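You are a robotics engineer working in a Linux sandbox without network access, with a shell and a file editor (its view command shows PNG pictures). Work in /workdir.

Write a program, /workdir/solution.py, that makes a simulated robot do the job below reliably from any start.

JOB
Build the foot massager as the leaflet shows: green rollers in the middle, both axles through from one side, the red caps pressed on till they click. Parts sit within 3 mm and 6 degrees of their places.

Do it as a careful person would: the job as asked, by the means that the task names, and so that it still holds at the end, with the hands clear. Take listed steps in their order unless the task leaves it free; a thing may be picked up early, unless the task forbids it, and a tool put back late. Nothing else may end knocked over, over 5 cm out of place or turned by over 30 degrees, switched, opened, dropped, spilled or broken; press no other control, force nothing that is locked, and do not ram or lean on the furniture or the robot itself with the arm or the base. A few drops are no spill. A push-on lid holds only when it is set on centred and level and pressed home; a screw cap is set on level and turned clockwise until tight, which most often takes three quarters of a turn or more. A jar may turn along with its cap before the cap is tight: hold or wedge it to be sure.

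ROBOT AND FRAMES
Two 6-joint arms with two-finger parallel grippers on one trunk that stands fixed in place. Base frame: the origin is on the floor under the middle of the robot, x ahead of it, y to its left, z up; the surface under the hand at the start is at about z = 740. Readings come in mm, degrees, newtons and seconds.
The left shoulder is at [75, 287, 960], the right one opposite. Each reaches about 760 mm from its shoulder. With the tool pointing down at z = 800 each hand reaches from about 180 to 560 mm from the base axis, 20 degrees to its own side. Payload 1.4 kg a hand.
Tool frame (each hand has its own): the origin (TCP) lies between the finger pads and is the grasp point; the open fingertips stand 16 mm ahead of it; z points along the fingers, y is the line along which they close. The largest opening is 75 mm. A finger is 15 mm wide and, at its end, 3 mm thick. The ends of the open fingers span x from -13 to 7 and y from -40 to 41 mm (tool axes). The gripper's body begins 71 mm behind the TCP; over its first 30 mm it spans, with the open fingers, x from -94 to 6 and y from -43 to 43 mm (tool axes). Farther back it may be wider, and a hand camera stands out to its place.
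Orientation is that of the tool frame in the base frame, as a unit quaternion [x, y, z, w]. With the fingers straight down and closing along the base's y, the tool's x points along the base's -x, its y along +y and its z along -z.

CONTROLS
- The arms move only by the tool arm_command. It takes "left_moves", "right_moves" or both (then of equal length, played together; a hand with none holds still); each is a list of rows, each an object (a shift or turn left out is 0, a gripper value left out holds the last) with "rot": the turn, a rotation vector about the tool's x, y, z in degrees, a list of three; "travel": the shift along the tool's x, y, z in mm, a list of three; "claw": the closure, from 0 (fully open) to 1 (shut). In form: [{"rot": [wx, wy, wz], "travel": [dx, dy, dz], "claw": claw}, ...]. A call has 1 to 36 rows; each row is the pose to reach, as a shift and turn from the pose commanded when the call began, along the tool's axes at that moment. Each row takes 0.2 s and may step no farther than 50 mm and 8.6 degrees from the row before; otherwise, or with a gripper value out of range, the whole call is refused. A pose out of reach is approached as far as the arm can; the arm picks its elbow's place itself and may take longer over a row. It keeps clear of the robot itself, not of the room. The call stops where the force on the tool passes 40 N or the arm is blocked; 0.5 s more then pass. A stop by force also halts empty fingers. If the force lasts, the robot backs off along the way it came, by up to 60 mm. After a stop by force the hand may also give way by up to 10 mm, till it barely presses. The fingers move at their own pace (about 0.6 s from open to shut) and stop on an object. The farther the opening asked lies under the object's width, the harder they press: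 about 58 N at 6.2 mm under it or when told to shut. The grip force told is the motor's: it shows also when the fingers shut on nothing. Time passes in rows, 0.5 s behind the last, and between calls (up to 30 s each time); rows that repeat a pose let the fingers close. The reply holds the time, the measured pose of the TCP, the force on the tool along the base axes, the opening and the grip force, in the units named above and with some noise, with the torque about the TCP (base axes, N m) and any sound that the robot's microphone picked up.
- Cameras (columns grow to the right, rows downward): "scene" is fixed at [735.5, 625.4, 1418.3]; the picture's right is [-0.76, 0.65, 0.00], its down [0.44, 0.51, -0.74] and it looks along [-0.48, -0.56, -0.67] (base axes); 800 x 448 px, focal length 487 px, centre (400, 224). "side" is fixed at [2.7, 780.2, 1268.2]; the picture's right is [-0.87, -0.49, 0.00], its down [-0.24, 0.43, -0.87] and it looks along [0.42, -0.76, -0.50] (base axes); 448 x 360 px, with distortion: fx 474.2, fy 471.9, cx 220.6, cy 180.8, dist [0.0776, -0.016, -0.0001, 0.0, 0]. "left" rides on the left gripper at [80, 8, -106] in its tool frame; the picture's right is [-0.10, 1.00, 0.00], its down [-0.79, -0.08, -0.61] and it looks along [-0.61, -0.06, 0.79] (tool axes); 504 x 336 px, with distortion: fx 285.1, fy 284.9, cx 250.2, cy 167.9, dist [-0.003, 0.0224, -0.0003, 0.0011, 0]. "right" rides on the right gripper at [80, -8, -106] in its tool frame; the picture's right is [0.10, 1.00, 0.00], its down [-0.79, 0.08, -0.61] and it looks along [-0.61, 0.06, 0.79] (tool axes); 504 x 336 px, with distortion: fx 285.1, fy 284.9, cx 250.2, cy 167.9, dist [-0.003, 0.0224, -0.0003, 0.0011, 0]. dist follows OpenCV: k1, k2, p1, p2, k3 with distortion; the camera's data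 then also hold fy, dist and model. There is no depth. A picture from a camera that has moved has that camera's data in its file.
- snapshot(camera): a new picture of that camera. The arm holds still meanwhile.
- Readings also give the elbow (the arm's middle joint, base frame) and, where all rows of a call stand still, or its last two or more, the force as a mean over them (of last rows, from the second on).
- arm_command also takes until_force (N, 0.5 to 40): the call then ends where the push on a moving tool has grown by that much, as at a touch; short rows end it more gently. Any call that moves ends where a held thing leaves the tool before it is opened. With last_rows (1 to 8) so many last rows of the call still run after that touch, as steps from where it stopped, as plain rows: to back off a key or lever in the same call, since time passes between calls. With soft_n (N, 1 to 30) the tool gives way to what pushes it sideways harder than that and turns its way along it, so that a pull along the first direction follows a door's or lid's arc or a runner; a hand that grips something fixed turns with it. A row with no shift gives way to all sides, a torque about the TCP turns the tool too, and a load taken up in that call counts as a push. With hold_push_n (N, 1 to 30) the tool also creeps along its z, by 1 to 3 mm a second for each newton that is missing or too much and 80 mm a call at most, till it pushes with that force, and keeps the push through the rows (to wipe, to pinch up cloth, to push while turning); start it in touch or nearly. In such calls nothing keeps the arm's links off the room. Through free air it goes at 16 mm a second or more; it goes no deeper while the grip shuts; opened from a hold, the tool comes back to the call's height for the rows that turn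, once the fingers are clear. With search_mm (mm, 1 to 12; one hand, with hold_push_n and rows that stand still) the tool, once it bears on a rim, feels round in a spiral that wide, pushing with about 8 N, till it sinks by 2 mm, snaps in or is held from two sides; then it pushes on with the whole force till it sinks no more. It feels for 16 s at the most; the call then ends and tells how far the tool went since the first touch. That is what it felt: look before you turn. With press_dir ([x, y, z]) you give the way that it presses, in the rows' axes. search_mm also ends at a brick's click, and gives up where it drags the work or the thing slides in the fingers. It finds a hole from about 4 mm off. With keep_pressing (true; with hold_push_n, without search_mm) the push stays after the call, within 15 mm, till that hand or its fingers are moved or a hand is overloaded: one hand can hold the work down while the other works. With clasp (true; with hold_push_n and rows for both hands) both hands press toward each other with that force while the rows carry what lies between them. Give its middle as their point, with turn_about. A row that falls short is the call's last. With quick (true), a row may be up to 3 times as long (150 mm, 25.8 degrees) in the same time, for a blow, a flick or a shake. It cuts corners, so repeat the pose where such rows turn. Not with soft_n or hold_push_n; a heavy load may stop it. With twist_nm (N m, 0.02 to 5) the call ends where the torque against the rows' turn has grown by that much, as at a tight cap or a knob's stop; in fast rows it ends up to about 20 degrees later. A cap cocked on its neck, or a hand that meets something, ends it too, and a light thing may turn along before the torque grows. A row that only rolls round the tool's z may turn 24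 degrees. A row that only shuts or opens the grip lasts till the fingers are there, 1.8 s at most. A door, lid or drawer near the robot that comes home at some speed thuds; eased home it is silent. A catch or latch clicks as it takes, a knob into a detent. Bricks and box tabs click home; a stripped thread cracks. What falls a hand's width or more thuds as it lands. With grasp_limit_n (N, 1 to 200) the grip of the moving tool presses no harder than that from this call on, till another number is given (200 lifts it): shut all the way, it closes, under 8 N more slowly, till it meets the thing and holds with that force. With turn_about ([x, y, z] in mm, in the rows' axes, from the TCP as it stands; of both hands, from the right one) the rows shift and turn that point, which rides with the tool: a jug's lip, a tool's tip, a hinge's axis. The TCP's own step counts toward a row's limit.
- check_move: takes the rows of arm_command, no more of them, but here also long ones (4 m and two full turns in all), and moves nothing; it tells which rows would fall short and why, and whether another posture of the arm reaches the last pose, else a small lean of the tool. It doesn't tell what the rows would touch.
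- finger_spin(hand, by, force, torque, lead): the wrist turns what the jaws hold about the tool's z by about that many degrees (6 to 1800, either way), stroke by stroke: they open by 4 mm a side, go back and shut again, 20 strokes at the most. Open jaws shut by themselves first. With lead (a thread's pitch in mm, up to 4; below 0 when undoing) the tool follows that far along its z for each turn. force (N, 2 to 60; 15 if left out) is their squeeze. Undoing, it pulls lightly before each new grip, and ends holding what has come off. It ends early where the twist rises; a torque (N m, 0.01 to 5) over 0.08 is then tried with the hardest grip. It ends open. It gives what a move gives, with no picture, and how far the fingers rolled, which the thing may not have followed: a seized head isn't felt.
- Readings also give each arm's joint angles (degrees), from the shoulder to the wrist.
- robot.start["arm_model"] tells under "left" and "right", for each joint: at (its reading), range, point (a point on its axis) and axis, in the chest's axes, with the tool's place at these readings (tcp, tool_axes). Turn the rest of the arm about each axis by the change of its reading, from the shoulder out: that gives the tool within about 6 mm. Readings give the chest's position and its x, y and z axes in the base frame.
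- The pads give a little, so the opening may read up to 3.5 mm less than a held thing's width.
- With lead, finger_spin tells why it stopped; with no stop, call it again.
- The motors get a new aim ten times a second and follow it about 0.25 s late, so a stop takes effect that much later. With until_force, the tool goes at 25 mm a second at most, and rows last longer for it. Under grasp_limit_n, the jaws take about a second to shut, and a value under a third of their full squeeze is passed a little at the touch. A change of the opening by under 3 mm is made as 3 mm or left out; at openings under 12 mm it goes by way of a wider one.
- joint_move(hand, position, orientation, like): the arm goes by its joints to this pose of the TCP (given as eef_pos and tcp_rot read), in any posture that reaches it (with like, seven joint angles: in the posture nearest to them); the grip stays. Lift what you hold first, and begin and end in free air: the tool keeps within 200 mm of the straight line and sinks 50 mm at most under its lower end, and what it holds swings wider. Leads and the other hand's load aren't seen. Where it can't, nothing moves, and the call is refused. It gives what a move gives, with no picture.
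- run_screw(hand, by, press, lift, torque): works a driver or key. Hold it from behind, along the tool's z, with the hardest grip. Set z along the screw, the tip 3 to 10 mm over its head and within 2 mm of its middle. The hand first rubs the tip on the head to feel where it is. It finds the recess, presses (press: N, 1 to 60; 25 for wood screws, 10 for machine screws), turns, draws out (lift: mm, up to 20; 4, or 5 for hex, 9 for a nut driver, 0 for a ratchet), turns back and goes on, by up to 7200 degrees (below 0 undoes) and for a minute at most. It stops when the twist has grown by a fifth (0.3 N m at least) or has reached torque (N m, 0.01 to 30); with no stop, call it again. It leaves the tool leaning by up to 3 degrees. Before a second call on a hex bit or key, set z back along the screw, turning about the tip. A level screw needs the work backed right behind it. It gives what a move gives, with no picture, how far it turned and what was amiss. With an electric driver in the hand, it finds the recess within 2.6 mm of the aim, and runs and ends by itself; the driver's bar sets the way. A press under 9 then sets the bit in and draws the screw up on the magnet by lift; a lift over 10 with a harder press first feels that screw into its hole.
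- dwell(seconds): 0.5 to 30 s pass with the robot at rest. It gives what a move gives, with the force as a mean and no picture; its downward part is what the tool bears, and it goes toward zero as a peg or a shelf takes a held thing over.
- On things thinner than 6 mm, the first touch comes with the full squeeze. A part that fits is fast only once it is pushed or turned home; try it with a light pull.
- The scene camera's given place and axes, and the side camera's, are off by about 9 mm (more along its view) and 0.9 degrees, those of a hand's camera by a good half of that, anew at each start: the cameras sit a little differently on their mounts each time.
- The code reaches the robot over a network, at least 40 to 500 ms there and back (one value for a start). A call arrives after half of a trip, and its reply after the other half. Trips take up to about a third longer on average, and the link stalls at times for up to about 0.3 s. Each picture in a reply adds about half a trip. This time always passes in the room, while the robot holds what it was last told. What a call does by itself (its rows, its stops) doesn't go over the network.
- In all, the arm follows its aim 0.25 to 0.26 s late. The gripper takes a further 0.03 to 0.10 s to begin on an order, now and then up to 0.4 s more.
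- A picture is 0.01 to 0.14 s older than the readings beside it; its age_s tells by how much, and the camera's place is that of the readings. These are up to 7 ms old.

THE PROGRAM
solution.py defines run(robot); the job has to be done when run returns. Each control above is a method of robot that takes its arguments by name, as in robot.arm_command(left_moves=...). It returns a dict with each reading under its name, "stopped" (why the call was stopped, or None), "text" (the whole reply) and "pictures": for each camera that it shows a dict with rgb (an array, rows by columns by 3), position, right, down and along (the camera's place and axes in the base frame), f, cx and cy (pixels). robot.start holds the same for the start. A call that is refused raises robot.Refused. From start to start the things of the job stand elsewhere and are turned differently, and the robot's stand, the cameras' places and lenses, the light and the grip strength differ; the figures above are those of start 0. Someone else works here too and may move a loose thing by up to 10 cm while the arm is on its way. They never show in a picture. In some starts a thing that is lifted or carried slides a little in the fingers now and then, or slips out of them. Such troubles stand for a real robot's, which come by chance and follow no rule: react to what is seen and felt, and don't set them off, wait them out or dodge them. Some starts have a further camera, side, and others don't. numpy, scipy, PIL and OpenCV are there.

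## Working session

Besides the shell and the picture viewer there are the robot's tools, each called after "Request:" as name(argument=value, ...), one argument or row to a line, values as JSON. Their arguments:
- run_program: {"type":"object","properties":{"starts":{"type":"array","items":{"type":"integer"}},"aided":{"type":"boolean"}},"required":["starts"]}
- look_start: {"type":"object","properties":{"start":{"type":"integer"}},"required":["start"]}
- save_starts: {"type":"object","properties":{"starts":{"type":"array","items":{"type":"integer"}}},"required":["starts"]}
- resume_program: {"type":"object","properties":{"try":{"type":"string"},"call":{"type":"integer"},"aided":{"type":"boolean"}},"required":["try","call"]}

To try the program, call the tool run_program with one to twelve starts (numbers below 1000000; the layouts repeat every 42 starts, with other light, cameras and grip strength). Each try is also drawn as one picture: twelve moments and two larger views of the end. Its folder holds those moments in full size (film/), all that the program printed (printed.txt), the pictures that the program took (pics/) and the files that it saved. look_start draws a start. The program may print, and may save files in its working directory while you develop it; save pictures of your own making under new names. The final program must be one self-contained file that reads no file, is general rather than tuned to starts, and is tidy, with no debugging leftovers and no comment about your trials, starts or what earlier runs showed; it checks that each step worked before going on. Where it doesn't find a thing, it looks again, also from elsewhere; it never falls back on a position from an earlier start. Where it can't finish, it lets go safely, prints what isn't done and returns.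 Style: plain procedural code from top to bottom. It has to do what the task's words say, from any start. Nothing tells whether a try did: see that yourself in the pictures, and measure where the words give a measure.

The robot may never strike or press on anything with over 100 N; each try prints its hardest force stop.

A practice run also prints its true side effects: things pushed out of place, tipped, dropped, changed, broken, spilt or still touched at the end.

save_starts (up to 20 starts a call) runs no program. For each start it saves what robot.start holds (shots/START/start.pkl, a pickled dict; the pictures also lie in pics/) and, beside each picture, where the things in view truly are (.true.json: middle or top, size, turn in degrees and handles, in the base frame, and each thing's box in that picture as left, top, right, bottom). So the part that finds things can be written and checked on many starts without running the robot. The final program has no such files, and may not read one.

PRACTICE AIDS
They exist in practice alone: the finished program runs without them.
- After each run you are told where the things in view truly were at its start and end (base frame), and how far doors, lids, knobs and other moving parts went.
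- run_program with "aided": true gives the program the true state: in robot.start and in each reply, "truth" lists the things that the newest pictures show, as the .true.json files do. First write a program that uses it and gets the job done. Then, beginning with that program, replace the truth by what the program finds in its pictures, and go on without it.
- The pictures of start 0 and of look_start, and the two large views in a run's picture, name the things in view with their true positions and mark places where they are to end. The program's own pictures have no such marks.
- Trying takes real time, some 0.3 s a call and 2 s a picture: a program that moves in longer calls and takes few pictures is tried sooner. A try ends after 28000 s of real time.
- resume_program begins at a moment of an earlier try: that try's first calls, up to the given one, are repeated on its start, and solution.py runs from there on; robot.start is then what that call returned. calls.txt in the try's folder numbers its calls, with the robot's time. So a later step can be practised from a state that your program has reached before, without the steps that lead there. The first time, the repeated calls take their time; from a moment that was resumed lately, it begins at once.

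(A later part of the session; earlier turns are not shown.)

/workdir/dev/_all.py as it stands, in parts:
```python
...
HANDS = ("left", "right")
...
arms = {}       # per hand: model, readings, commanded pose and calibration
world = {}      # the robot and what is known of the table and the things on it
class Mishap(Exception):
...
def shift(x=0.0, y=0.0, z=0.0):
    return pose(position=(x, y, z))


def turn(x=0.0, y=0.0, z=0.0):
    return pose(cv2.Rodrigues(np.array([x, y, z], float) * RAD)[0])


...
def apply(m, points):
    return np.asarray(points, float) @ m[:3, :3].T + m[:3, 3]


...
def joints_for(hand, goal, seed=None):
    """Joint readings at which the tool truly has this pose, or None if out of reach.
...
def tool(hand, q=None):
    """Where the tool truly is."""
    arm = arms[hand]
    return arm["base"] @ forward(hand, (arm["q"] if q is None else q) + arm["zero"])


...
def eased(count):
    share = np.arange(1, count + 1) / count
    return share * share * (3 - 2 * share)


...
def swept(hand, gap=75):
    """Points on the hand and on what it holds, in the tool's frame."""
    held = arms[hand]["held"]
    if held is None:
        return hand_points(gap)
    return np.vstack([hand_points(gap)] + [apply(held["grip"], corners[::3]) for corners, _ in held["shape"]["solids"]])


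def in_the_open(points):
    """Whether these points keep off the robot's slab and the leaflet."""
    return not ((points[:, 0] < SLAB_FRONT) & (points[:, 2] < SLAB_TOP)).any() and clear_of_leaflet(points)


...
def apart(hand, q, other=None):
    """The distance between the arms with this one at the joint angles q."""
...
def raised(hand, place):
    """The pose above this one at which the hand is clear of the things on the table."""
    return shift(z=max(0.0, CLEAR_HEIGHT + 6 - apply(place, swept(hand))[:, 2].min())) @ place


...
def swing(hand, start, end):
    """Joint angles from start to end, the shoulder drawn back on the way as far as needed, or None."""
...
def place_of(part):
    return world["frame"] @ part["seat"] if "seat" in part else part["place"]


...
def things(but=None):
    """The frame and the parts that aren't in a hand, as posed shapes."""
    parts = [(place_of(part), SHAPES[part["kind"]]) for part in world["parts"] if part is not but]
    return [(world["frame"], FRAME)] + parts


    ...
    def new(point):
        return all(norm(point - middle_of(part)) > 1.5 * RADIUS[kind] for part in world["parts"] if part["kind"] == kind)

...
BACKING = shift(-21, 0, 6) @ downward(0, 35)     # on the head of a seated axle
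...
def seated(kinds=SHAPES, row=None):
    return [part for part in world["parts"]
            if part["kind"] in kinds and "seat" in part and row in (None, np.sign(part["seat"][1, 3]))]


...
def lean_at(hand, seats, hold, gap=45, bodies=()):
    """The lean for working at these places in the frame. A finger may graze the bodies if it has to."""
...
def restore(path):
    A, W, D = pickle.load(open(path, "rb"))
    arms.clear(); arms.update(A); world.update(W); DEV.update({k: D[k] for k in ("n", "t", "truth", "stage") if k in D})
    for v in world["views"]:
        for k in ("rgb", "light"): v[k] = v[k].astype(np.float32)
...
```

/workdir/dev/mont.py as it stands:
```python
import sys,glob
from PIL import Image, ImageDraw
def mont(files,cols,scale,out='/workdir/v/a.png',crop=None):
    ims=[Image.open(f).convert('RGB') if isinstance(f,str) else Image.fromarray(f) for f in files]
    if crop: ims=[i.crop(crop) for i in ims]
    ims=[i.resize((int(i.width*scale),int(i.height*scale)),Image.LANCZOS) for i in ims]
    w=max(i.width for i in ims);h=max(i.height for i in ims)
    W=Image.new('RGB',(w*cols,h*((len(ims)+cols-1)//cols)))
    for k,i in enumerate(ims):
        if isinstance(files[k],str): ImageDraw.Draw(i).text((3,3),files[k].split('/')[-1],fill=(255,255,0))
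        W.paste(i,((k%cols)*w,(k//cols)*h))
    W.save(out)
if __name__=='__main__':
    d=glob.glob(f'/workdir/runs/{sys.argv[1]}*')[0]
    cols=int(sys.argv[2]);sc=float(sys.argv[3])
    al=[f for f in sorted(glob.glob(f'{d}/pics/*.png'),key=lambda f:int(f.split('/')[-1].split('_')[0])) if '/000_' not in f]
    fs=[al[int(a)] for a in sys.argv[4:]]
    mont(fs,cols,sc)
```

```bash
cd /workdir; cut -c1-260 runs/039_start10/log.txt | awk -F'[[ ]' '$2>=740 || $2==""' | grep -v -e "  look" -e identify | head -120
```

```text
 ['  File "solution.py", line 2001, in press_cap', '    raise Mishap("the cap hasn\'t clicked")'] frame [389.0, -55.0, 767.0] -90.0 ribb[-37.  34.  34.] stud[  3. -33.  34.] ribb[42. 33. 34.] ribb[ 42. -33.  34.] stud[ 2. 33. 34.] ribb[-36. -32.  34.] stee[ -5
 ['  File "solution.py", line 1949, in take_end', '    raise Mishap("the fingers missed the " + kind + " part at the frame")'] frame [389.0, -55.0, 767.0] -90.0 ribb[-37.  34.  34.] stud[  3. -33.  34.] ribb[42. 33. 34.] ribb[ 42. -33.  34.] stud[ 2. 33. 34.] 
[747 1170s] close look cap 87 0.97 2 [-0.   3.6  7.1  0.   0.  -0.1]
[747 1170s]    hollow 87.671936 87.18215
[756 1181s]    settle right [4.2 5.4 4.8 2.8 2.9 2.5 2.5 2.7 2.6]
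[757 1182s]    settle right [1.2]
[758 1184s]    settle right [2.3]
[760 1186s]    settle right [4.3 3.6]
[765 1192s]    settle right [3.6 2.9 2.4 2.4 2.2 2.4]
[766 1193s] shut right 20.90
[766 1193s] grasped [ 2.2 -0.5  0.7  0.1 -0.7  0.1]
[768 1196s]    settle right [6.9 2.8]
[771 1201s] frame seen right 84 0.87 [-2.1 -0.2  2.5  0.2  2.8  0.3]
[775 1210s] frame seen left 96 0.77 [-1.4  0.6  0.4 -0.2 -0.4 -0.2]
[775 1210s] frame seen left 102 0.91 [ 0.1 -0.5 -0.3 -0.1 -0.3 -0. ]
[775 1210s] held seen 0 2 35 1.00 2 [ 0.9  0.6  0.2  0.  -0.2  0.2]
[775 1210s] TRUTH frame [389.0, -55.0, 767.0] -90.0 stee[ -5. -33.  35.] stee[-6. 33. 35.] axle[92. 14. 11.] axle[115.  30.  70.] thought [113.9  31.   70.5]
[777 1214s] frame seen left 109 0.89 [-1.7 -0.1  0.   0.4 -0.   0.3]
[777 1214s]    home axle 39 1.00 1 [-4.1  0.   0.1  0.  -0.  -0. ]
[781 1220s]    settle left [3.7 2.5 1.7 0.8]
[782 1221s]    settle left [1.4]
[783 1222s]    settle left [3.5]
[784 1223s]    settle left [1.8]
[788 1228s]    settle left [1.8 1.7 1.6 1.6 1.6]
[789 1229s] shut left 20.90
[798 1240s]    settle right [5.7 3.  1.9 3.2 2.1 2.  2.5 2.1 2.7]
[801 1244s]    settle right [2.6 2.6 2.6]
[801 1244s] creep held up 0 1 [-0.9  3.7  1.6]
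[801 1244s] strain left 0.30 [ 8.4  1.4 -2.  -7.  -7.7 -0. ]
[801 1244s] strain right 0.00 [  8.1  -1.   -2.1  -5.1 -16.8  -0. ]
[802 1245s] squeeze 4 True [ 1.2 -0.2  0.5 -0.  -0.1  0. ] [-4.   0.3  2.2  0.   1.2  0.2] -12.60 [-3.9  0.6  0.7] [ 2.2  1.3 -2.7] [1.1 1.1]
[803 1246s] squeeze 6 True [ 2.4 -1.2 -0.2 -0.   0.1 -0.2] [-6.1 -0.2  1.3  0.3  0.5  0.4] -9.16 [-7.6 -2.5 -0.1] [ 4.7  2.4 -2.3] [1.6 1.6]
[804 1247s] squeeze 8 True [ 5.9 -1.7 -1.1  0.7  0.4 -0.4] [-10.9  -1.9   1.    0.1   0.4   0.6] -0.74 [-7.1 -1.5  2.2] [ 5.8  0.4 -2.5] [1.7 1.6]
[805 1248s] squeeze 10 True [ 6.2 -1.1 -3.2  0.8  1.  -0.3] [-11.9  -1.5   0.6  -0.2  -0.3  -0.2] 0.80 [-9.  -0.3  2.7] [ 8.   3.2 -2.5] [2.3 2.6]
[806 1249s] squeeze 12 True [ 6.3 -1.1 -4.   0.7  1.2 -0.3] [-12.3  -1.8   0.3  -0.2  -0.7  -0.2] 1.40 [-11.8  -2.4   2.6] [10.4  0.9 -2.1] [2.7 3. ]
[807 1251s] squeeze 14 True [ 6.1 -0.9 -4.3  0.6  1.2 -0.2] [-12.6  -1.5   0.3  -0.2  -0.6  -0.3] 1.45 [-13.1  -1.5   3.9] [13.1  1.9 -1.8] [3.1 3.5]
[808 1252s] squeeze 16 True [ 6.2 -0.9 -4.7  0.5  1.3 -0.2] [-12.7  -1.6  -0.2  -0.1  -0.8  -0.2] 1.68 [-13.8  -2.    4.1] [13.7 -1.  -1.4] [3.5 3.8]
[809 1253s] TEXT ['heard: snap']
[809 1253s] squeeze 18 True [ 6.6 -1.1 -4.   0.4  1.3 -0.2] [-13.3  -1.4  -0.   -0.   -0.8  -0.1] 2.65 [-15.4  -2.8   5.4] [15.1 -1.1 -0.8] [3.9 4.1]
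[810 1256s] eased [ 7.2 -2.5 -5.3  0.5  1.6 -0.5] [-14.2  -1.6   0.   -0.   -0.8  -0.1] [1.0, 0.1, 0.5] [2.5, -0.9, -1.6]
[815 1265s] TRUTH frame [388.0, -56.0, 767.0] -91.0 ribb[-35.6  33.4  34. ] stud[  3.6 -32.9  34. ] ribb[42.4 32.7 34. ] ribb[ 42.6 -33.3  34. ] stud[ 3.4 33.1 34. ] ribb[-35.4 -32.6  34. ] stee[ -4.4 -33.1  35. ] stee[-2.6 33.  35. ] axle[90.7 16.6 11. ] axle
[815 1265s] CHECKPOINT cap1
[847 1330s] MISHAP neither hand can take the cap part 
 ['  File "solution.py", line 1571, in relay_plan', '    raise Mishap("neither hand can take the " + kind + " part")'] frame [388.0, -56.0, 767.0] -91.0 ribb[-35.6  33.4  34. ] stud[  3.6 -32.9  34. ] ribb[42.4 32.7 34. ] ribb[ 42.6 -33.3  34. ] stud[ 3.4 33.1
[847 1330s] CHECKPOINT mishap847
[850 1337s] MISHAP neither hand can take the cap part 
 ['  File "solution.py", line 1571, in relay_plan', '    raise Mishap("neither hand can take the " + kind + " part")'] frame [388.0, -56.0, 767.0] -91.0 ribb[-35.6  33.4  34. ] stud[  3.6 -32.9  34. ] ribb[42.4 32.7 34. ] ribb[ 42.6 -33.3  34. ] stud[ 3.4 33.1
[850 1337s] CHECKPOINT mishap850
[852 1340s] MISHAP neither hand can take the cap part 
 ['  File "solution.py", line 1571, in relay_plan', '    raise Mishap("neither hand can take the " + kind + " part")'] frame [388.0, -56.0, 767.0] -91.0 ribb[-35.6  33.4  34. ] stud[  3.6 -32.9  34. ] ribb[42.4 32.7 34. ] ribb[ 42.6 -33.3  34. ] stud[ 3.4 33.1
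[852 1340s] CHECKPOINT mishap852
[854 1343s] MISHAP neither hand can take the cap part 
 ['  File "solution.py", line 1571, in relay_plan', '    raise Mishap("neither hand can take the " + kind + " part")'] frame [388.0, -56.0, 767.0] -91.0 ribb[-35.6  33.4  34. ] stud[  3.6 -32.9  34. ] ribb[42.4 32.7 34. ] ribb[ 42.6 -33.3  34. ] stud[ 3.4 33.1
[854 1343s] CHECKPOINT mishap854
[856 1346s] MISHAP neither hand can take the cap part 
 ['  File "solution.py", line 1571, in relay_plan', '    raise Mishap("neither hand can take the " + kind + " part")'] frame [388.0, -56.0, 767.0] -91.0 ribb[-35.6  33.4  34. ] stud[  3.6 -32.9  34. ] ribb[42.4 32.7 34. ] ribb[ 42.6 -33.3  34. ] stud[ 3.4 33.1
[856 1346s] CHECKPOINT mishap856
[858 1349s] MISHAP neither hand can take the cap part 
 ['  File "solution.py", line 1571, in relay_plan', '    raise Mishap("neither hand can take the " + kind + " part")'] frame [388.0, -56.0, 767.0] -91.0 ribb[-35.6  33.4  34. ] stud[  3.6 -32.9  34. ] ribb[42.4 32.7 34. ] ribb[ 42.6 -33.3  34. ] stud[ 3.4 33.1
[858 1349s] CHECKPOINT mishap858
[860 1352s] MISHAP neither hand can take the cap part 
 ['  File "solution.py", line 1571, in relay_plan', '    raise Mishap("neither hand can take the " + kind + " part")'] frame [388.0, -56.0, 767.0] -91.0 ribb[-35.6  33.4  34. ] stud[  3.6 -32.9  34. ] ribb[42.4 32.7 34. ] ribb[ 42.6 -33.3  34. ] stud[ 3.4 33.1
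[860 1352s] CHECKPOINT mishap860
[862 1355s] MISHAP neither hand can take the cap part 
 ['  File "solution.py", line 1571, in relay_plan', '    raise Mishap("neither hand can take the " + kind + " part")'] frame [388.0, -56.0, 767.0] -91.0 ribb[-35.6  33.4  34. ] stud[  3.6 -32.9  34. ] ribb[42.4 32.7 34. ] ribb[ 42.6 -33.3  34. ] stud[ 3.4 33.1
[862 1355s] CHECKPOINT mishap862
[864 1358s] MISHAP neither hand can take the cap part 
 ['  File "solution.py", line 1571, in relay_plan', '    raise Mishap("neither hand can take the " + kind + " part")'] frame [388.0, -56.0, 767.0] -91.0 ribb[-35.6  33.4  34. ] stud[  3.6 -32.9  34. ] ribb[42.4 32.7 34. ] ribb[ 42.6 -33.3  34. ] stud[ 3.4 33.1
[864 1358s] CHECKPOINT mishap864
[864 1358s] NOT DONE cap-1
[868 1364s] real 1481.57
```

```bash
cd /workdir; cut -c1-230 runs/039_start10/log.txt | awk -F'[[ ]' '$2>=625 && $2<=745' | grep -v -e "  look" -e identify -e CHECKP | head -120; grep "TRUTH" runs/039_start10/log.txt | tail -4 | cut -c1-420;  grep -A1 MISHAP runs/039_start10/log.txt | head -5 | cut -c80-500
```

```text
[627 967s] frame seen left 145 1.00 [ 1.3  0.2 -0.3  0.1 -0.3 -0. ]
[629 971s] frame seen left 149 0.96 [ 0.5 -0.9 -0.3 -0.2 -0.  -0.1]
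[631 975s] frame seen left 123 0.99 [-0.4  0.1 -0.4 -0.3 -0.2 -0.1]
[633 979s] frame seen left 148 0.97 [ 0.4  0.6  0.8  0.1 -0.2  0.1]
[635 983s] frame seen left 118 1.00 [ 0.7  0.   0.5 -0.2 -0.3 -0.1]
[638 994s] frame seen right 147 1.00 [ 0.2 -0.5 -0.4 -0.4 -0.3 -0.1]
[640 998s] frame seen right 152 0.96 [ 0.3  0.7 -0.2 -0.1 -0.1 -0.1]
[642 1002s] frame seen right 126 0.98 [-0.5 -0.5 -1.  -0.5 -0.1  0.1]
[644 1006s] frame seen right 175 0.98 [-0.4  0.4  0.5  0.2 -0.  -0. ]
[646 1010s] frame seen right 117 0.99 [ 1.  -0.3 -0.8  0.6  0.2 -0.1]
[646 1010s] misfits [1, 14, 3, 3, 1, 2, 2, 2, 0, 1, 1, 1, 1, 2, 2, 0, 1, 1, 0, 0, 2, 2, 2, 1, 4, 3, 2, 3, 2, 1, 2, 2, 1, 2, 1, 1, 2, 1, 2, 2, 0, 2, 3, 1, 2, 3, 1, 3, 1, 1, 2, 1, 2, 1, 2, 1, 2, 1, 1, 1, 3, 2, 3] [array([0.4, 0.2, 0
[646 1010s] TRUTH frame [391.0, -56.0, 767.0] -90.0 ribb[-35.  33.  34.] stud[  3. -33.  34.] ribb[43. 32. 34.] ribb[ 42. -33.  34.] stud[ 4. 33. 34.] ribb[-36. -33.  34.] stee[ -5. -33.  35.] stee[-8. 33. 35.]
[652 1025s] close look cap 86 0.98 2 [ 0.2  3.7  5.8  0.   0.  -0.7]
[652 1025s]    hollow 87.66889 86.19133
[653 1028s]    settle right [1.]
[654 1029s]    settle right [1.2]
[655 1030s]    settle right [2.]
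[656 1032s]    settle right [1.]
[657 1033s]    settle right [1.  0.6]
[658 1034s] shut right 20.90
[658 1034s] grasped [ 0.  -0.  -0.5  0.3 -0.1  0.2]
[659 1035s]    settle right [3.3]
[662 1040s] frame seen right 94 0.90 [ 0.2  0.2  2.5  0.2  2.5 -0. ]
[666 1050s] frame seen left 118 0.78 [ 0.7  0.6  0.4 -0.1 -0.3  0. ]
[666 1050s] frame seen left 79 0.82 [-0.7 -0.2  1.1 -0.1  0.2  0. ]
[666 1050s] held seen 0 2 36 0.97 2 [ 0.8  0.9  0.2  0.  -1.   0. ]
[666 1050s] TRUTH frame [391.0, -56.0, 767.0] -90.0 stee[ -5. -33.  35.] stee[-8. 33. 35.] axle[115.  30.  67.] thought [114.3  30.6  66.7]
[668 1054s] frame seen left 105 0.92 [-1.2 -0.2 -0.2  0.4 -0.1  0.2]
[668 1054s]    home axle 18 0.69 1 [ 0.6 -0.   0.  -0.   0.   0. ]
[669 1056s]    settle left [1.1]
[670 1057s]    settle left [2.4]
[671 1058s]    settle left [0.3]
[672 1060s]    settle left [2.]
[673 1061s]    settle left [2.  1.1]
[674 1062s] shut left 21.00
[677 1066s]    settle right [1.2 1.1 0.7]
[678 1067s]    settle right [1.1]
[679 1068s]    settle right [0.5]
[680 1070s]    settle right [0.5]
[681 1071s]    settle right [0.8]
[682 1072s]    settle right [1.3]
[682 1072s] strain left 0.30 [ 8.4  1.4 -2.1 -7.2 -7.7  0. ]
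[682 1072s] strain right 0.00 [  8.1  -1.1  -2.4  -5.8 -16.7   0.2]
[683 1073s] squeeze 4 True [ 0.3 -0.3  0.   0.1  0.  -0. ] [-1.5 -1.   0.8 -0.1  0.2  0.1] -2.04 [-3.  -0.5  0.2] [ 2.8 -0.3 -1.2] [1.  0.9]
[684 1074s] squeeze 6 True [ 2.7 -2.1 -0.5  0.1  0.1 -0.3] [-5.5 -3.   1.1 -0.2  0.4  0.7] 4.35 [-3.7 -1.7  0. ] [ 2.6  0.8 -1.3] [1.3 1.1]
[685 1075s] squeeze 8 True [ 3.3 -2.3 -0.7  0.1  0.3 -0.3] [-5.9 -3.1  0.7 -0.5 -0.   0. ] 5.43 [-7.7 -2.8  1. ] [ 7.3 -3.   0. ] [2. 2.]
[686 1076s] squeeze 10 True [ 3.5 -2.3 -0.7  0.   0.3 -0.2] [-6.3 -3.3  0.5 -0.5 -0.1  0.1] 5.97 [-7.4 -0.7  1.1] [ 9.4 -2.3  0.2] [2.5 2.6]
[687 1078s] squeeze 12 True [ 3.8 -2.4 -1.3  0.1  0.5 -0.3] [-6.4 -3.3  0.4 -0.4 -0.4  0.2] 6.48 [-11.5  -1.7   2.4] [10.6 -2.6 -0.8] [2.9 3. ]
[688 1079s] squeeze 14 True [ 4.  -2.4 -1.4  0.   0.5 -0.2] [-6.6 -3.2  0.1 -0.4 -0.6  0.3] 6.89 [-12.2  -1.6   3.1] [11.9 -4.6  0.2] [3.4 3.4]
[689 1080s] squeeze 16 True [ 3.9 -2.8 -1.8 -0.3  0.7 -0.2] [-7.1 -3.5 -0.2 -0.4 -0.7  0.3] 7.32 [-13.8  -3.9   3.1] [13.3 -3.   1. ] [3.9 3.8]
[690 1081s] squeeze 18 True [ 4.3 -2.6 -2.5 -0.2  0.9 -0.2] [-7.3 -3.3 -0.  -0.4 -0.8  0.3] 8.04 [-15.9  -0.8   5. ] [14.7 -3.4  1.1] [4.2 4.2]
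[691 1082s] squeeze 20 True [ 4.4 -2.6 -2.5 -0.1  0.8 -0.2] [-7.4 -3.5 -0.  -0.6 -0.9  0.3] 8.27 [-16.6  -0.4   6.9] [16.5 -4.5  2.1] [4.7 4.6]
[692 1083s] squeeze 22 True [ 4.6 -2.6 -2.5 -0.2  0.9 -0.2] [-7.4 -3.3 -0.3 -0.5 -0.9  0.3] 8.42 [-19.2  -0.9   6.9] [18.  -3.1  0.3] [5.1 5.1]
[693 1084s] squeeze 24 True [ 4.7 -3.  -2.5 -0.1  0.9 -0.3] [-7.7 -3.5  0.  -0.6 -0.9  0.3] 8.85 [-20.3  -1.7   8.1] [19.1 -2.2  0.5] [5.5 5.4]
[694 1086s] squeeze 26 True [ 4.8 -2.6 -2.5 -0.1  0.9 -0.2] [-7.9 -3.2 -0.  -0.6 -1.   0.2] 9.19 [-21.2  -1.6   8. ] [22.2 -3.4 -0.6] [5.9 5.9]
[695 1087s] squeeze 28 True [ 4.9 -2.5 -2.6 -0.1  0.9 -0.2] [-7.9 -3.6 -0.1 -0.6 -1.1  0.2] 9.32 [-23.2  -1.    8.1] [23.5 -2.4  1. ] [6.4 6.3]
[696 1088s] squeeze 30 True [ 4.8 -2.1 -2.5 -0.1  0.9 -0.1] [-8.4 -3.4 -0.3 -0.6 -1.1  0.2] 9.75 [-24.5  -0.    9.2] [24.4 -1.7  1.2] [6.8 6.6]
[697 1089s] squeeze 32 True [ 5.  -2.3 -2.3 -0.1  0.9 -0.1] [-8.6 -3.3 -0.2 -0.6 -1.   0.2] 10.10 [-26.2   0.1  10. ] [25.8 -0.6  0.7] [7.2 7. ]
[698 1090s] TEXT ['stopped in row 1 (left hand): the arm was blocked (hand on something outside); the commanded pose is now the measured one']
[698 1090s] HALT stopped in row 1 (left hand): the arm was blocked (hand on something outside); the commanded pose is now the measured one []
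[698 1090s] squeeze 34 False [ 5.  -4.6 -5.8  0.4  1.9 -0.6] [-5.9 -2.9 -1.  -0.1 -3.1  0.6] 7.92 [-2.5  0.8  1.1] [ 1.5  0.5 -1.2] [-0. -0.]
[699 1093s] eased [ 4.8 -4.5 -5.9  0.4  1.9 -0.6] [-6.7 -3.2 -0.9 -0.2 -2.8  0.7] [0.9, 1.1, 0.4] [0.5, -1.1, 0.9]
[699 1093s] strain left 0.30 [ 8.4  1.4 -2.2 -7.8 -8.2 -0.2]
[699 1093s] strain right 0.00 [  8.1  -1.3  -2.7  -6.9 -16.8  -0.2]
[700 1094s] squeeze 4 True [-0.3  0.2 -0.2 -0.  -0.   0. ] [ 0.2 -0.  -0.  -0.1  0.1 -0.2] 8.11 [-4.8 -0.3  0.8] [ 5.   0.9 -1. ] [1.2 1.1]
[701 1096s] squeeze 6 True [-0.4  0.8 -0.  -0.1 -0.   0.2] [ 0.4 -0.2  0.1 -0.1  0.  -0.2] 7.77 [-5.3  2.6  1.2] [ 5.7 -0.2 -0.9] [1.7 1.6]
[702 1097s] squeeze 8 True [-0.7  1.1  0.2 -0.  -0.   0.2] [ 0.1 -0.4 -0.1 -0.2  0.1 -0.3] 7.86 [-8.1  2.   2.6] [ 8.1 -0.5 -1.4] [2.3 2.1]
[703 1098s] squeeze 10 True [-0.7  1.2  0.3 -0.  -0.1  0.2] [-0.1 -0.5  0.4 -0.1  0.  -0.3] 7.92 [-11.2  -0.1   2.3] [ 9.1  1.8 -0.1] [3.  2.6]
[704 1099s] squeeze 12 True [-1.2  1.7  0.2 -0.   0.   0.3] [-0.2 -0.6  0.3 -0.1  0.  -0.2] 7.63 [-12.7  -0.7   3.2] [12.   0.6 -1.3] [3.6 3.1]
[705 1100s] squeeze 14 True [-1.   1.5  0.  -0.   0.1  0.2] [-0.3 -0.6  0.1 -0.1  0.  -0.2] 7.92 [-15.6  -2.    3.7] [12.9  1.3 -0.5] [4.1 3.5]
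[706 1101s] squeeze 16 True [-0.9  1.1 -0.8  0.2  0.4  0.2] [-0.5 -0.7  0.1 -0.   0.  -0. ] 8.24 [-15.5   1.4   5.2] [13.9 -0.6 -2.4] [4.5 4.1]
[707 1103s] squeeze 18 True [-0.8  1.3 -1.8  0.4  0.8  0.3] [-0.8 -0.7 -0.  -0.  -0.  -0. ] 8.63 [-16.5   1.9   5.6] [15.6  0.9 -1.1] [4.9 4.5]
[708 1104s] squeeze 20 True [-0.6  1.2 -2.   0.4  0.8  0.2] [-1.3 -0.8  0.2 -0.  -0.   0. ] 9.44 [-19.3   2.5   7.2] [17.9 -2.3 -3.1] [5.4 5. ]
[709 1105s] squeeze 22 True [-0.4  1.1 -2.4  0.5  1.   0.2] [-1.7 -1.1  0.1 -0.1 -0.1 -0.1] 10.03 [-21.9   1.3   8.2] [19.8 -2.5 -2.5] [5.8 5.5]
[710 1106s] squeeze 24 True [-0.   0.6 -3.   0.5  1.1  0.1] [-1.7 -1.   0.1 -0.  -0.4 -0.2] 10.51 [-22.4  -0.2   6.5] [20.7  0.  -2.5] [6.2 5.8]
[711 1107s] squeeze 26 True [ 0.   0.8 -3.5  0.5  1.3  0.2] [-1.7 -1.1  0.1 -0.1 -0.5 -0.3] 10.62 [-24.7   0.3   8.2] [21.2 -0.1 -2.5] [6.6 6.3]
[712 1108s] HALT None ['right hand out of reach, approached as far as the arm can: row 1 (row 1: the arm would meet the other arm; short by 7.0 mm and 2.0 degrees)']
[712 1108s] squeeze 28 False [ 4.3 -1.5 -1.4  0.8  0.9 -0.3] [-6.7 -0.6  1.8  0.3  0.1  0.3] 19.67 [-24.6   0.6  10.2] [21.5  2.5 -2.2] [-0. -0.]
[713 1112s] eased [ 4.2 -1.5 -1.8  0.8  0.9 -0.3] [-6.7 -0.6  1.7  0.3  0.1  0.3] [1.2, 25.0, 8.5] [0.8, -21.9, -3.1]
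[713 1112s] strain left 0.30 [ 8.4  1.3 -2.3 -8.1 -8.6 -0.3]
[713 1112s] strain right 0.00 [  8.1  -1.4  -2.9  -7.4 -16.8  -0.2]
[714 1112s] TEXT ['stopped in row 1 (left hand): the arm was blocked (hand on something outside); the commanded pose is now the measured one']
[714 1112s] HALT stopped in row 1 (left hand): the arm was blocked (hand on something outside); the commanded pose is now the measured one ['left hand out of reach, approached as far as the arm can: row 1 (row 1: the arm would mee
[714 1112s] squeeze 4 False [-5.4  1.5 -6.   0.4  1.6  0.3] [ 7.7  0.8 -1.7  0.4 -2.6 -0.2] 7.37 [-2.   0.7  1. ] [0.6 0.5 0.6] [-0. -0.]
[715 1116s] eased [-5.2  1.2 -5.7  0.3  1.6  0.2] [ 7.2  0.5 -1.7  0.3 -2.4 -0.2] [1.0, 0.9, -0.1] [0.2, -1.5, 0.3]
[720 1124s] MISHAP the cap hasn't clicked 
[724 1129s] frame seen right 81 0.82 [ 0.3  0.2  5.   1.2  3.9 -1.3]
[724 1129s]    home cap 0 0.00 0 [0. 0. 0. 0. 0. 0.]
[733 1140s]    settle right [7.8 6.1 5.2 5.4 5.4 5.7 5.  5.1 5.1]
[734 1141s]    settle right [2.9]
[737 1145s]    settle right [6.1 5.7 5.3]
[737 1145s] creep held up 1 3 [-1.1  4.8  1.8]
[738 1146s] shut right 0.00
[738 1146s] MISHAP the fingers missed the cap part at the frame 
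[646 1010s] TRUTH frame [391.0, -56.0, 767.0] -90.0 ribb[-35.  33.  34.] stud[  3. -33.  34.] ribb[43. 32. 34.] ribb[ 42. -33.  34.] stud[ 4. 33. 34.] ribb[-36. -33.  34.] stee[ -5. -33.  35.] stee[-8. 33. 35.]
[666 1050s] TRUTH frame [391.0, -56.0, 767.0] -90.0 stee[ -5. -33.  35.] stee[-8. 33. 35.] axle[115.  30.  67.] thought [114.3  30.6  66.7]
[775 1210s] TRUTH frame [389.0, -55.0, 767.0] -90.0 stee[ -5. -33.  35.] stee[-6. 33. 35.] axle[92. 14. 11.] axle[115.  30.  70.] thought [113.9  31.   70.5]
[815 1265s] TRUTH frame [388.0, -56.0, 767.0] -91.0 ribb[-35.6  33.4  34. ] stud[  3.6 -32.9  34. ] ribb[42.4 32.7 34. ] ribb[ 42.6 -33.3  34. ] stud[ 3.4 33.1 34. ] ribb[-35.4 -32.6  34. ] stee[ -4.4 -33.1  35. ] stee[-2.6 33.  35. ] axle[90.7 16.6 11. ] axle[87.4 32.5 35. ]

asn\'t clicked")'] frame [389.0, -55.0, 767.0] -90.0 ribb[-37.  34.  34.] stud[  3. -33.  34.] ribb[42. 33. 34.] ribb[ 42. -33.  34.] stud[ 2. 33. 34.] ribb[-36. -32.  34.] stee[ -5. -33.  35.] stee[-6. 33. 35.] axle[92. 14. 11.]


s missed the " + kind + " part at the frame")'] frame [389.0, -55.0, 767.0] -90.0 ribb[-37.  34.  34.] stud[  3. -33.  34.] ribb[42. 33. 34.] ribb[ 42. -33.  34.] stud[ 2. 33. 34.] ribb[-36. -32.  34.] stee[ -5. -33.  35.] stee[-6. 33. 35.] axle[92. 14. 11.]
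```

```bash
cd /workdir; ls runs/039_start10/o6* runs/039_start10/o7*; python3 -c "
from PIL import Image
ims=[Image.open(f'runs/039_start10/{n}') for n in ['o666_held0.jpg','o666_held1.jpg','o668_home.jpg','o724_home.jpg']]
w,h=ims[0].size
m=Image.new('RGB',(2*w,2*h))
for i,im in enumerate(ims): m.paste(im,((i%2)*w,(i//2)*h))
m.save('v/a.png')"; grep -n "heard" runs/039_start10/texts.txt
```

```text
runs/039_start10/o652_look0.jpg
runs/039_start10/o652_look1.jpg
runs/039_start10/o666_held0.jpg
runs/039_start10/o666_held1.jpg
runs/039_start10/o668_home.jpg
runs/039_start10/o724_home.jpg
runs/039_start10/o747_look0.jpg
runs/039_start10/o747_look1.jpg
runs/039_start10/o775_held0.jpg
runs/039_start10/o775_held1.jpg
runs/039_start10/o777_home.jpg
14894:heard: snap
```

View /workdir/v/a.png

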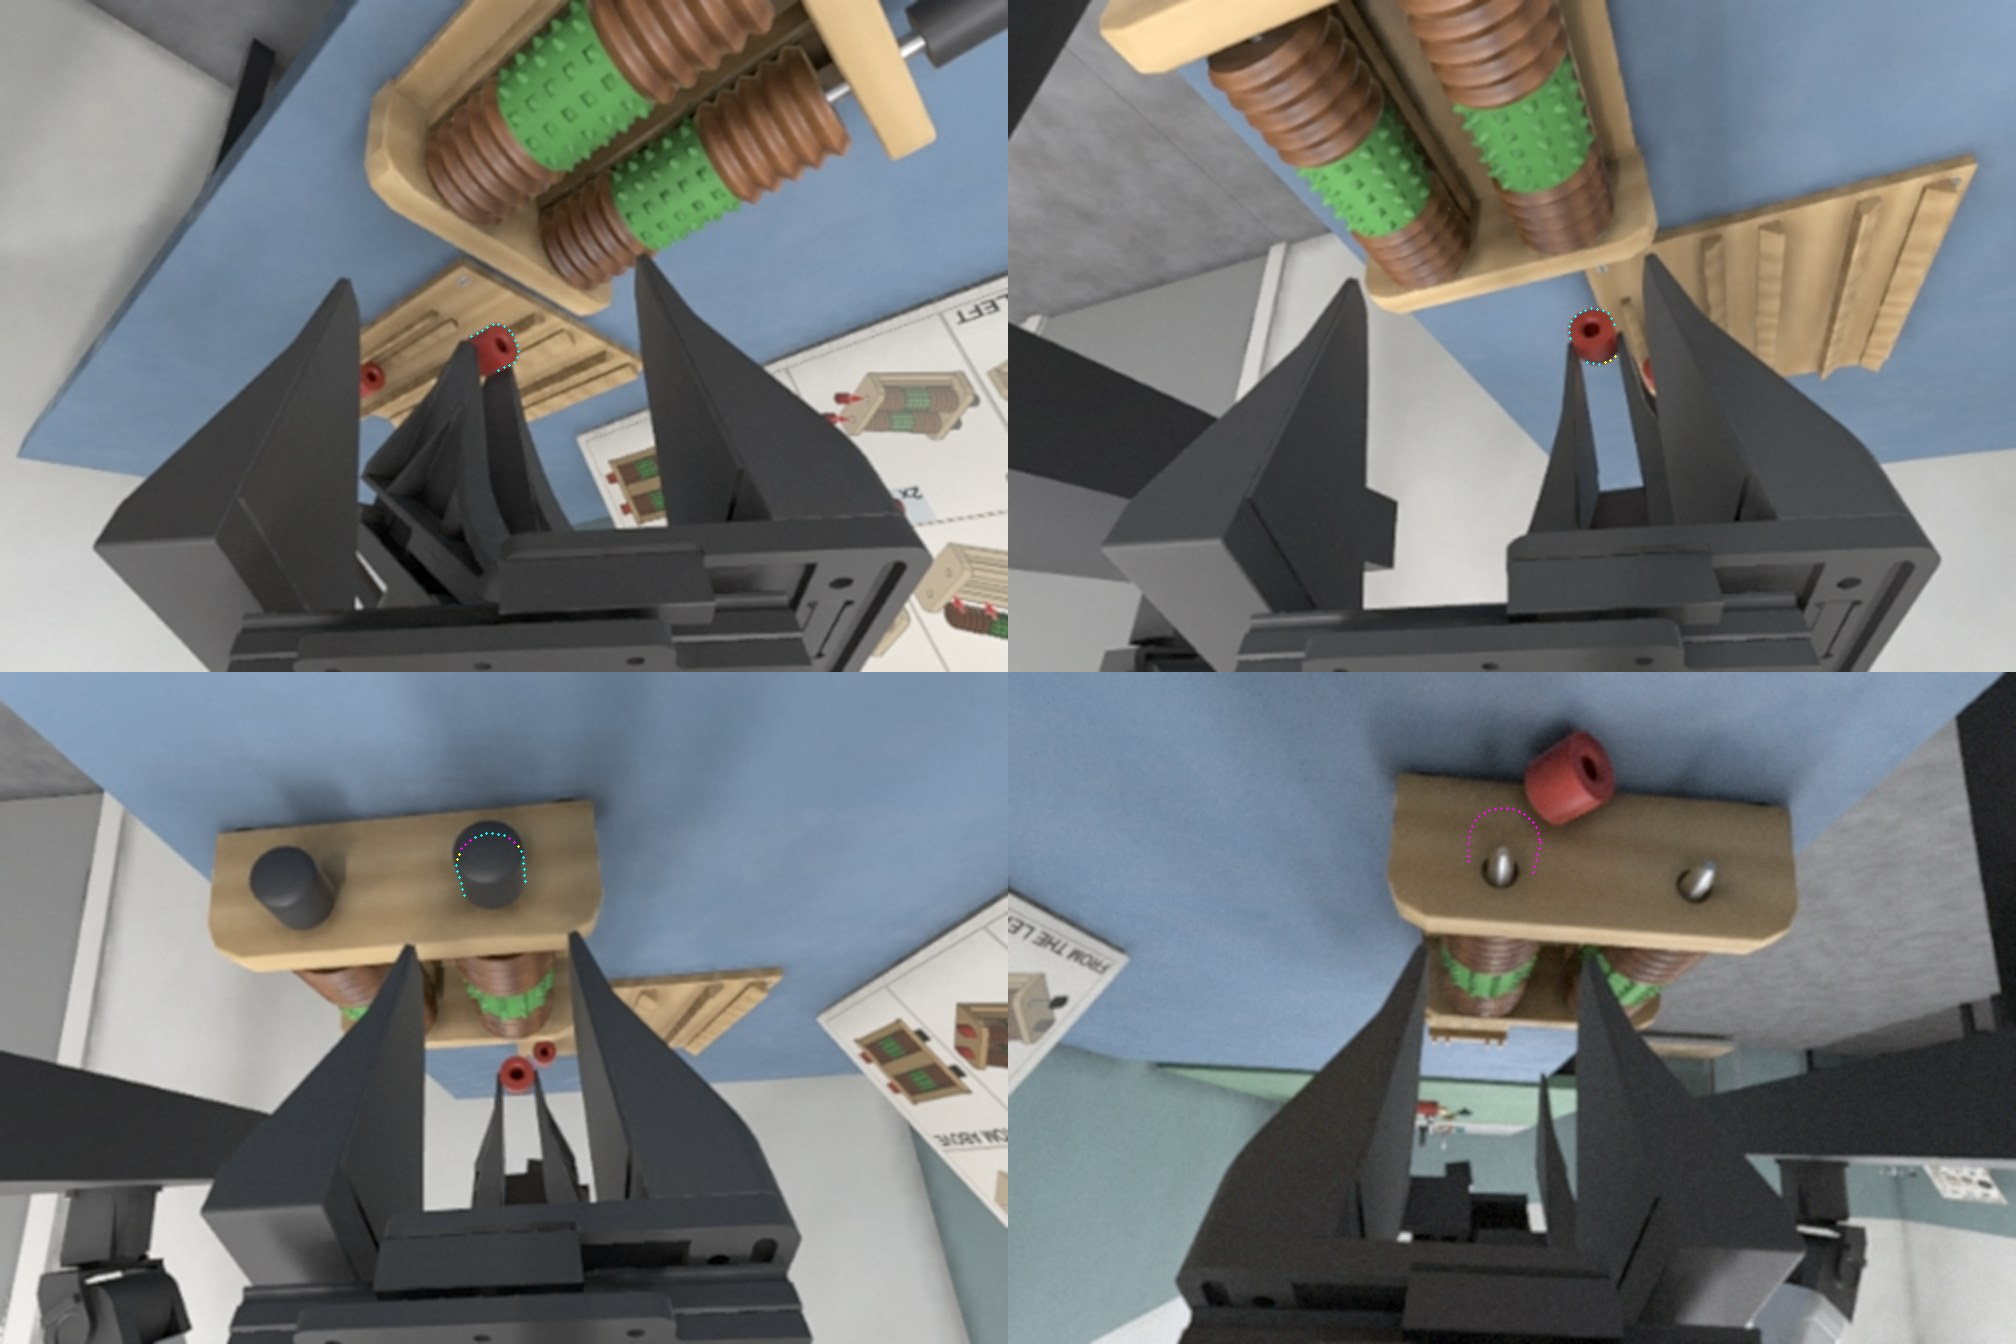

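```bash
cd /workdir; cat > /tmp/t4.py <<'E'
import sys; sys.path.insert(0,'/workdir/dev')
from lib import *
restore('/workdir/runs/039_start5/state_mishap558.pkl')
print(world['stands'][-1])
for h in HANDS: print(h,arms[h]['q'],tool(h)[:3,3],tool(h)[:3,2],apart(h,arms[h]['q']))
part=seated(['axle'],-1)[0]
lean=lean_at('left',[shift(z=z)@part['seat'] for z in (0,45)],BACKING,40,things()[:1]);print('lean',lean)
goal=place_of(part)@turn(x=lean)@shift(-25,0,45)@BACKING
over=raised('left',goal);end=joints_for('left',over);print(end,apart('left',end), over[2,3]-goal[2,3])
print(swing('left',arms['left']['q'],end) is not None)
s=arms['left']['q']
for sh in eased(10):
    q=s+(end-s)*sh;P=apply(tool('left',q),swept('left'));print(round(sh,2),P[:,2].min(),in_the_open(P),apart('left',q))
restore('/workdir/runs/039_start5/state_mishap562.pkl')
for h in HANDS: print(h,arms[h]['q'],tool(h)[:3,3],tool(h)[:3,2],apart(h,arms[h]['q']),arms[h]['parked'])
E
python3 /tmp/t4.py; grep -h -B3 -A1 "heard: snap" runs/03[789]*/log.txt | grep squeeze | awk '{print $4}' | paste -sd' '; grep -h -A1 "heard: snap" runs/03[789]*/log.txt | grep squeeze | cut -c1-170;  grep -h "home axle" runs/03[89]*/log.txt | cut -c1-100
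```

```text
[ 348.53  116.82 -110.5 ]
left [ 35.71  17.15 103.17  56.55  80.36 -93.81] [340.63 118.1  892.21] [-0.1  -0.14 -0.98] 28.698977532039823
right [ 53.19  15.22 130.8   -4.69  80.61  -6.5 ] [272.97   8.78 817.41] [ 0.2   0.53 -0.82] 28.698977532039823
lean -24
12 14 16 18 10 12 14 16 16 18 20 22 16 18 20 22 20 22 24 26 16 18 20 22 16 18 20 22 20 22 24 26 20 22 24 26 16 18 20 22 12 14 16 18 14 16 18 20 18 20 22 24 14 16 18 20 16 18 20 22 12 14 16 18 24 26 28 30 14 16 18 20 18 20 22 24 20 22 24 26 18 20 22 24 26 28 30 32 30 32 34 16 18 20 22
[766 1502s] squeeze 18 True [ 2.8 -1.5 -3.9  0.2  1.3 -0.2] [-7.6 -0.3  1.1  0.1 -0.7  0.3] 1.81 [-13.7   3.5   7.6] [14.9 -0.2 -0.7] [4.4 4.2]
[840 1650s] squeeze 16 True [ 2.1 -1.7 -4.   0.1  1.2 -0.1] [-5.8 -0.8  0.5 -0.1 -0.4  0.1] 0.58 [-13.1  -1.5   4.8] [12.4  0.8 -1. ] [3.  2.9]
[750 1144s] squeeze 22 True [ 5.  -2.  -4.5  0.4  1.2 -0.2] [-4.9 -2.2 -0.3 -0.2 -1.2  0.3] 1.38 [-15.1   0.1   3.9] [17.3 -3.1  2.5] [4.5 5.4]
[809 1237s] squeeze 22 True [ 2.9 -1.  -4.6  0.3  1.2 -0.2] [-6.3 -2.3  0.4 -0.4 -0.7  0.3] 0.48 [-15.   -0.    4.2] [17.5 -0.  -2.3] [3.8 3.9]
[560 1014s] squeeze 26 True [ 2.7 -2.9 -4.6 -0.1  1.3 -0.4] [-5.8 -1.3  0.3  0.1 -0.7  0.2] 0.37 [-18.7   1.    3.6] [18.9 -1.8  0.1] [4.3 3.7]
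[618 1115s] squeeze 22 True [ 2.1 -1.9 -2.5 -0.1  0.8 -0.1] [-3.9 -1.4 -0.1 -0.1 -0.6  0.2] -0.30 [-15.4  -0.    2.8] [15.2 -0.4 -0.4] [2.9 2.1]
[557 993s] squeeze 22 True [ 2.  -0.7 -4.9  0.3  1.3 -0.1] [-7.6 -0.1  1.6  0.2 -0.3  0.3] 0.91 [-16.1   0.    2.5] [17.3 -2.  -0.9] [3.6 3.4]
[611 1088s] squeeze 26 True [ 1.1  0.2 -4.6 -0.   1.1  0.2] [-6.2  0.4  1.1  0.2 -0.3  0.3] -0.57 [-14.9   1.    1.5] [15.9 -3.2 -1.9] [2.7 2.8]
[614 949s] squeeze 26 True [ 3.6 -1.6 -1.6  0.1  0.7 -0.5] [-3.9  1.5 -0.6  0.5 -0.9 -0.3] 0.87 [-20.5  -1.1   4.7] [20.6  0.5  4.4] [6.1 2.8]
[670 1033s] squeeze 22 True [ 2.6 -1.  -1.2  0.2  0.5 -0.3] [-4.   3.1 -0.9  0.8 -0.6 -0.3] 0.10 [-18.4  -1.7   2.6] [16.6  1.6  6.3] [4.6 1.7]
[809 1253s] squeeze 18 True [ 6.6 -1.1 -4.   0.4  1.3 -0.2] [-13.3  -1.4  -0.   -0.   -0.8  -0.1] 2.65 [-15.4  -2.8   5.4] [15.1 -1.1 -0.8] [3.9 4.1]
[537 986s] squeeze 20 True [ 3.  -1.3 -2.5  0.1  0.7 -0.2] [-4.9  0.8  0.2  0.4 -0.8 -0. ] 0.01 [-15.   -0.9   0.6] [15.9 -0.2 -0.1] [3.2 3.2]
[594 1088s] squeeze 24 True [ 1.7 -1.4 -2.3 -0.   0.7 -0.1] [-4.3  1.2  0.1  0.5 -0.6 -0. ] -2.40 [-17.   -1.6  -0.5] [14.5  0.7 -0.2] [2.7 2.3]
[652 904s] squeeze 20 True [ 4.7 -0.3 -3.8  0.5  1.2 -0.2] [-9.5  0.4  1.5  0.6 -0.9  0.1] 2.86 [-14.2   0.8   2.2] [17.5 -2.1  1.1] [4.6 4.3]
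[706 984s] squeeze 22 True [ 5.5 -1.3 -2.1  0.4  0.7 -0.4] [-7.   0.3  0.1  0.2 -1.  -0.2] 0.12 [-13.5  -0.9  -0.3] [16.8 -2.7  0.7] [3.4 3.9]
[569 862s] squeeze 18 True [ 4.  -0.1 -3.2  0.   0.9  0.1] [-6.6 -1.4  0.1 -0.1 -0.9  0.1] 1.89 [-12.9   0.    0.4] [14.1 -1.9 -0.2] [3.2 3.4]
[623 945s] squeeze 30 True [ 2.1  1.5 -4.8  0.6  1.4  0.2] [-6.3 -0.6  0.4  0.  -0.4  0.3] 0.15 [-22.6   0.1   8.9] [20.1  0.6 -2.1] [4.  3.6]
[531 914s] squeeze 20 True [ 4.8  0.4 -1.8  0.4  0.3 -0.4] [-4.6 -0.2 -0.3  0.1 -0.8 -0.1] 0.89 [-14.8  -1.5   3. ] [18.6 -0.9  3.9] [4.8 2.1]
[545 796s] squeeze 24 True [ 3.  -2.  -3.8  0.   1.2 -0.3] [-8.4 -2.4  0.6 -0.3 -0.7  0.3] 1.48 [-20.4  -1.2   3.2] [17.3 -1.3  3. ] [4.  3.5]
[601 877s] squeeze 26 True [ 2.5 -0.1 -1.9 -0.   0.7  0. ] [-5.8 -2.   0.1 -0.1 -0.6  0.2] 0.19 [-17.   -0.7  -0.8] [18.7 -0.5  4.7] [3.  2.7]
[563 942s] squeeze 24 True [ 0.7 -2.2 -4.6 -0.2  1.3 -0.1] [-3.7 -0.3  0.9  0.1 -0.5  0.2] -0.23 [-18.4  -1.8   4.9] [15.5 -0.8 -2.4] [4.4 2.9]
[627 1043s] squeeze 32 True [ 0.5 -1.4 -4.1 -0.2  1.1 -0. ] [-3.3 -0.2  0.3  0.1 -0.2  0.4] -1.59 [-23.2  -2.1   3.8] [19.4 -1.  -3.5] [4.4 2.6]
[830 1688s] squeeze 22 True [ 2.1 -2.1 -1.8  0.   0.6 -0.5] [-2.6  1.3 -0.4  0.5 -0.6 -0.2] -1.46 [-15.5   1.   -1.1] [15.9 -0.4  1.8] [3.2 2.7]
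[725 1114s]    home axle 40 1.00 1 [-4.4 -0.   0.1  0.  -0.  -0. ]
[778 1201s]    home axle 40 1.00 1 [-2.7 -0.   0.1 -0.  -0.  -0. ]
[909 1385s]    home axle 18 0.95 1 [-0.3  0.1  0.1  0.   0.  -0. ]
[909 1385s]    home axle 23 1.00 1 [-0.3  0.1  0.   0.   0.  -0. ]
[531 976s]    home axle 41 1.00 1 [-1.8  0.1  0.1  0.  -0.   0. ]
[588 1075s]    home axle 41 1.00 1 [-2.2  0.1  0.   0.  -0.  -0. ]
[719 1280s]    home axle 18 1.00 1 [ 0.3  0.  -0.  -0.  -0.  -0. ]
[719 1280s]    home axle 22 0.96 1 [-0. -0. -0. -0. -0. -0.]
[531 959s]    home axle 28 1.00 1 [-0.5  0.   0.   0.   0.  -0. ]
[586 1056s]    home axle 28 1.00 1 [-0.9  0.  -0.  -0.   0.  -0. ]
[704 1240s]    home axle 18 1.00 1 [ 0.8 -0.  -0.  -0.  -0.  -0. ]
[704 1240s]    home axle 21 0.95 1 [-0.  -0.1 -0.   0.  -0.   0. ]
[588 922s]    home axle 38 1.00 1 [-1.5  0.   0.1  0.  -0.   0. ]
[642 1004s]    home axle 25 0.96 1 [-0.   0.1  0.   0.   0.  -0. ]
[807 1217s]    home axle 18 1.00 1 [ 0.6  0.1  0.  -0.   0.  -0. ]
[807 1217s]    home axle 22 1.00 1 [-0.1 -0.   0.   0.  -0.   0. ]
[668 1054s]    home axle 18 0.69 1 [ 0.6 -0.   0.  -0.   0.   0. ]
[777 1214s]    home axle 39 1.00 1 [-4.1  0.   0.1  0.  -0.  -0. ]
[514 955s]    home axle 38 1.00 1 [-2.6 -0.1  0.1  0.  -0.   0. ]
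[567 1051s]    home axle 38 1.00 1 [-1.7  0.1  0.1  0.  -0.  -0. ]
[696 1264s]    home axle 18 1.00 1 [ 0.7  0.   0.  -0.  -0.  -0. ]
[696 1264s]    home axle 22 0.96 1 [ 0.1  0.   0.  -0.   0.  -0. ]
[628 878s]    home axle 39 1.00 1 [-4.8  0.1 -0.   0.  -0.   0. ]
[681 958s]    home axle 41 1.00 1 [-7.   0.1  0.   0.  -0.   0. ]
[948 1316s]    home axle 18 1.00 1 [-0.7  0.1  0.   0.   0.  -0. ]
[948 1316s]    home axle 21 0.95 1 [-0.8  0.   0.   0.   0.  -0. ]
[547 838s]    home axle 39 1.00 1 [-3.3  0.  -0.1 -0.  -0.  -0. ]
[597 917s]    home axle 38 1.00 1 [-1.7  0.1 -0.1  0.  -0.  -0. ]
[705 1059s]    home axle 18 0.95 1 [-0.2  0.   0.  -0.  -0.  -0. ]
[705 1059s]    home axle 22 1.00 1 [-0.4 -0.1 -0.   0.  -0.   0. ]
[507 881s]    home axle 39 1.00 1 [-1.2 -0.   0.  -0.  -0.  -0. ]
[520 770s]    home axle 30 1.00 1 [-1.  0.  0.  0.  0. -0.]
[575 850s]    home axle 43 1.00 1 [-2.   0.1  0.1 -0.  -0.  -0. ]
[726 1043s]    home axle 18 1.00 1 [ 0.2  0.   0.   0.   0.  -0. ]
[726 1043s]    home axle 22 0.96 1 [-0.1 -0.   0.   0.  -0.   0. ]
[533 906s]    home axle 29 1.00 1 [-0.4  0.   0.   0.   0.   0. ]
[591 1000s]    home axle 29 1.00 1 [-0.1  0.1  0.  -0.   0.  -0. ]
[774 1260s]    home axle 18 1.00 1 [ 0.  0.  0.  0.  0. -0.]
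[774 1260s]    home axle 22 0.96 1 [ 0.1 -0.1 -0.   0.  -0.   0. ]
[724 1505s]    home axle 28 1.00 1 [-0.5 -0.1  0.   0.   0.   0. ]
[805 1651s]    home axle 42 1.00 1 [-2.1  0.1  0.1  0.  -0.   0. ]
[938 1876s]    home axle 18 1.00 1 [-0.  0.  0.  0.  0. -0.]
[938 1876s]    home axle 22 1.00 1 [ 0.2 -0.1 -0.   0.  -0.   0. ]Traceback (most recent call last):
  File "/tmp/t4.py", line 9, in <module>
    over=raised('left',goal);end=joints_for('left',over);print(end,apart('left',end), over[2,3]-goal[2,3])
                                                                   ~~~~~^^^^^^^^^^^^
  File "/workdir/dev/_all.py", line 774, in apart
    now, _, joints = chain(each, angles + arms[each]["zero"], arms[each]["base"])
                                 ~~~~~~~^~~~~~~~~~~~~~~~~~~~
TypeError: unsupported operand type(s) for +: 'NoneType' and 'float'
```

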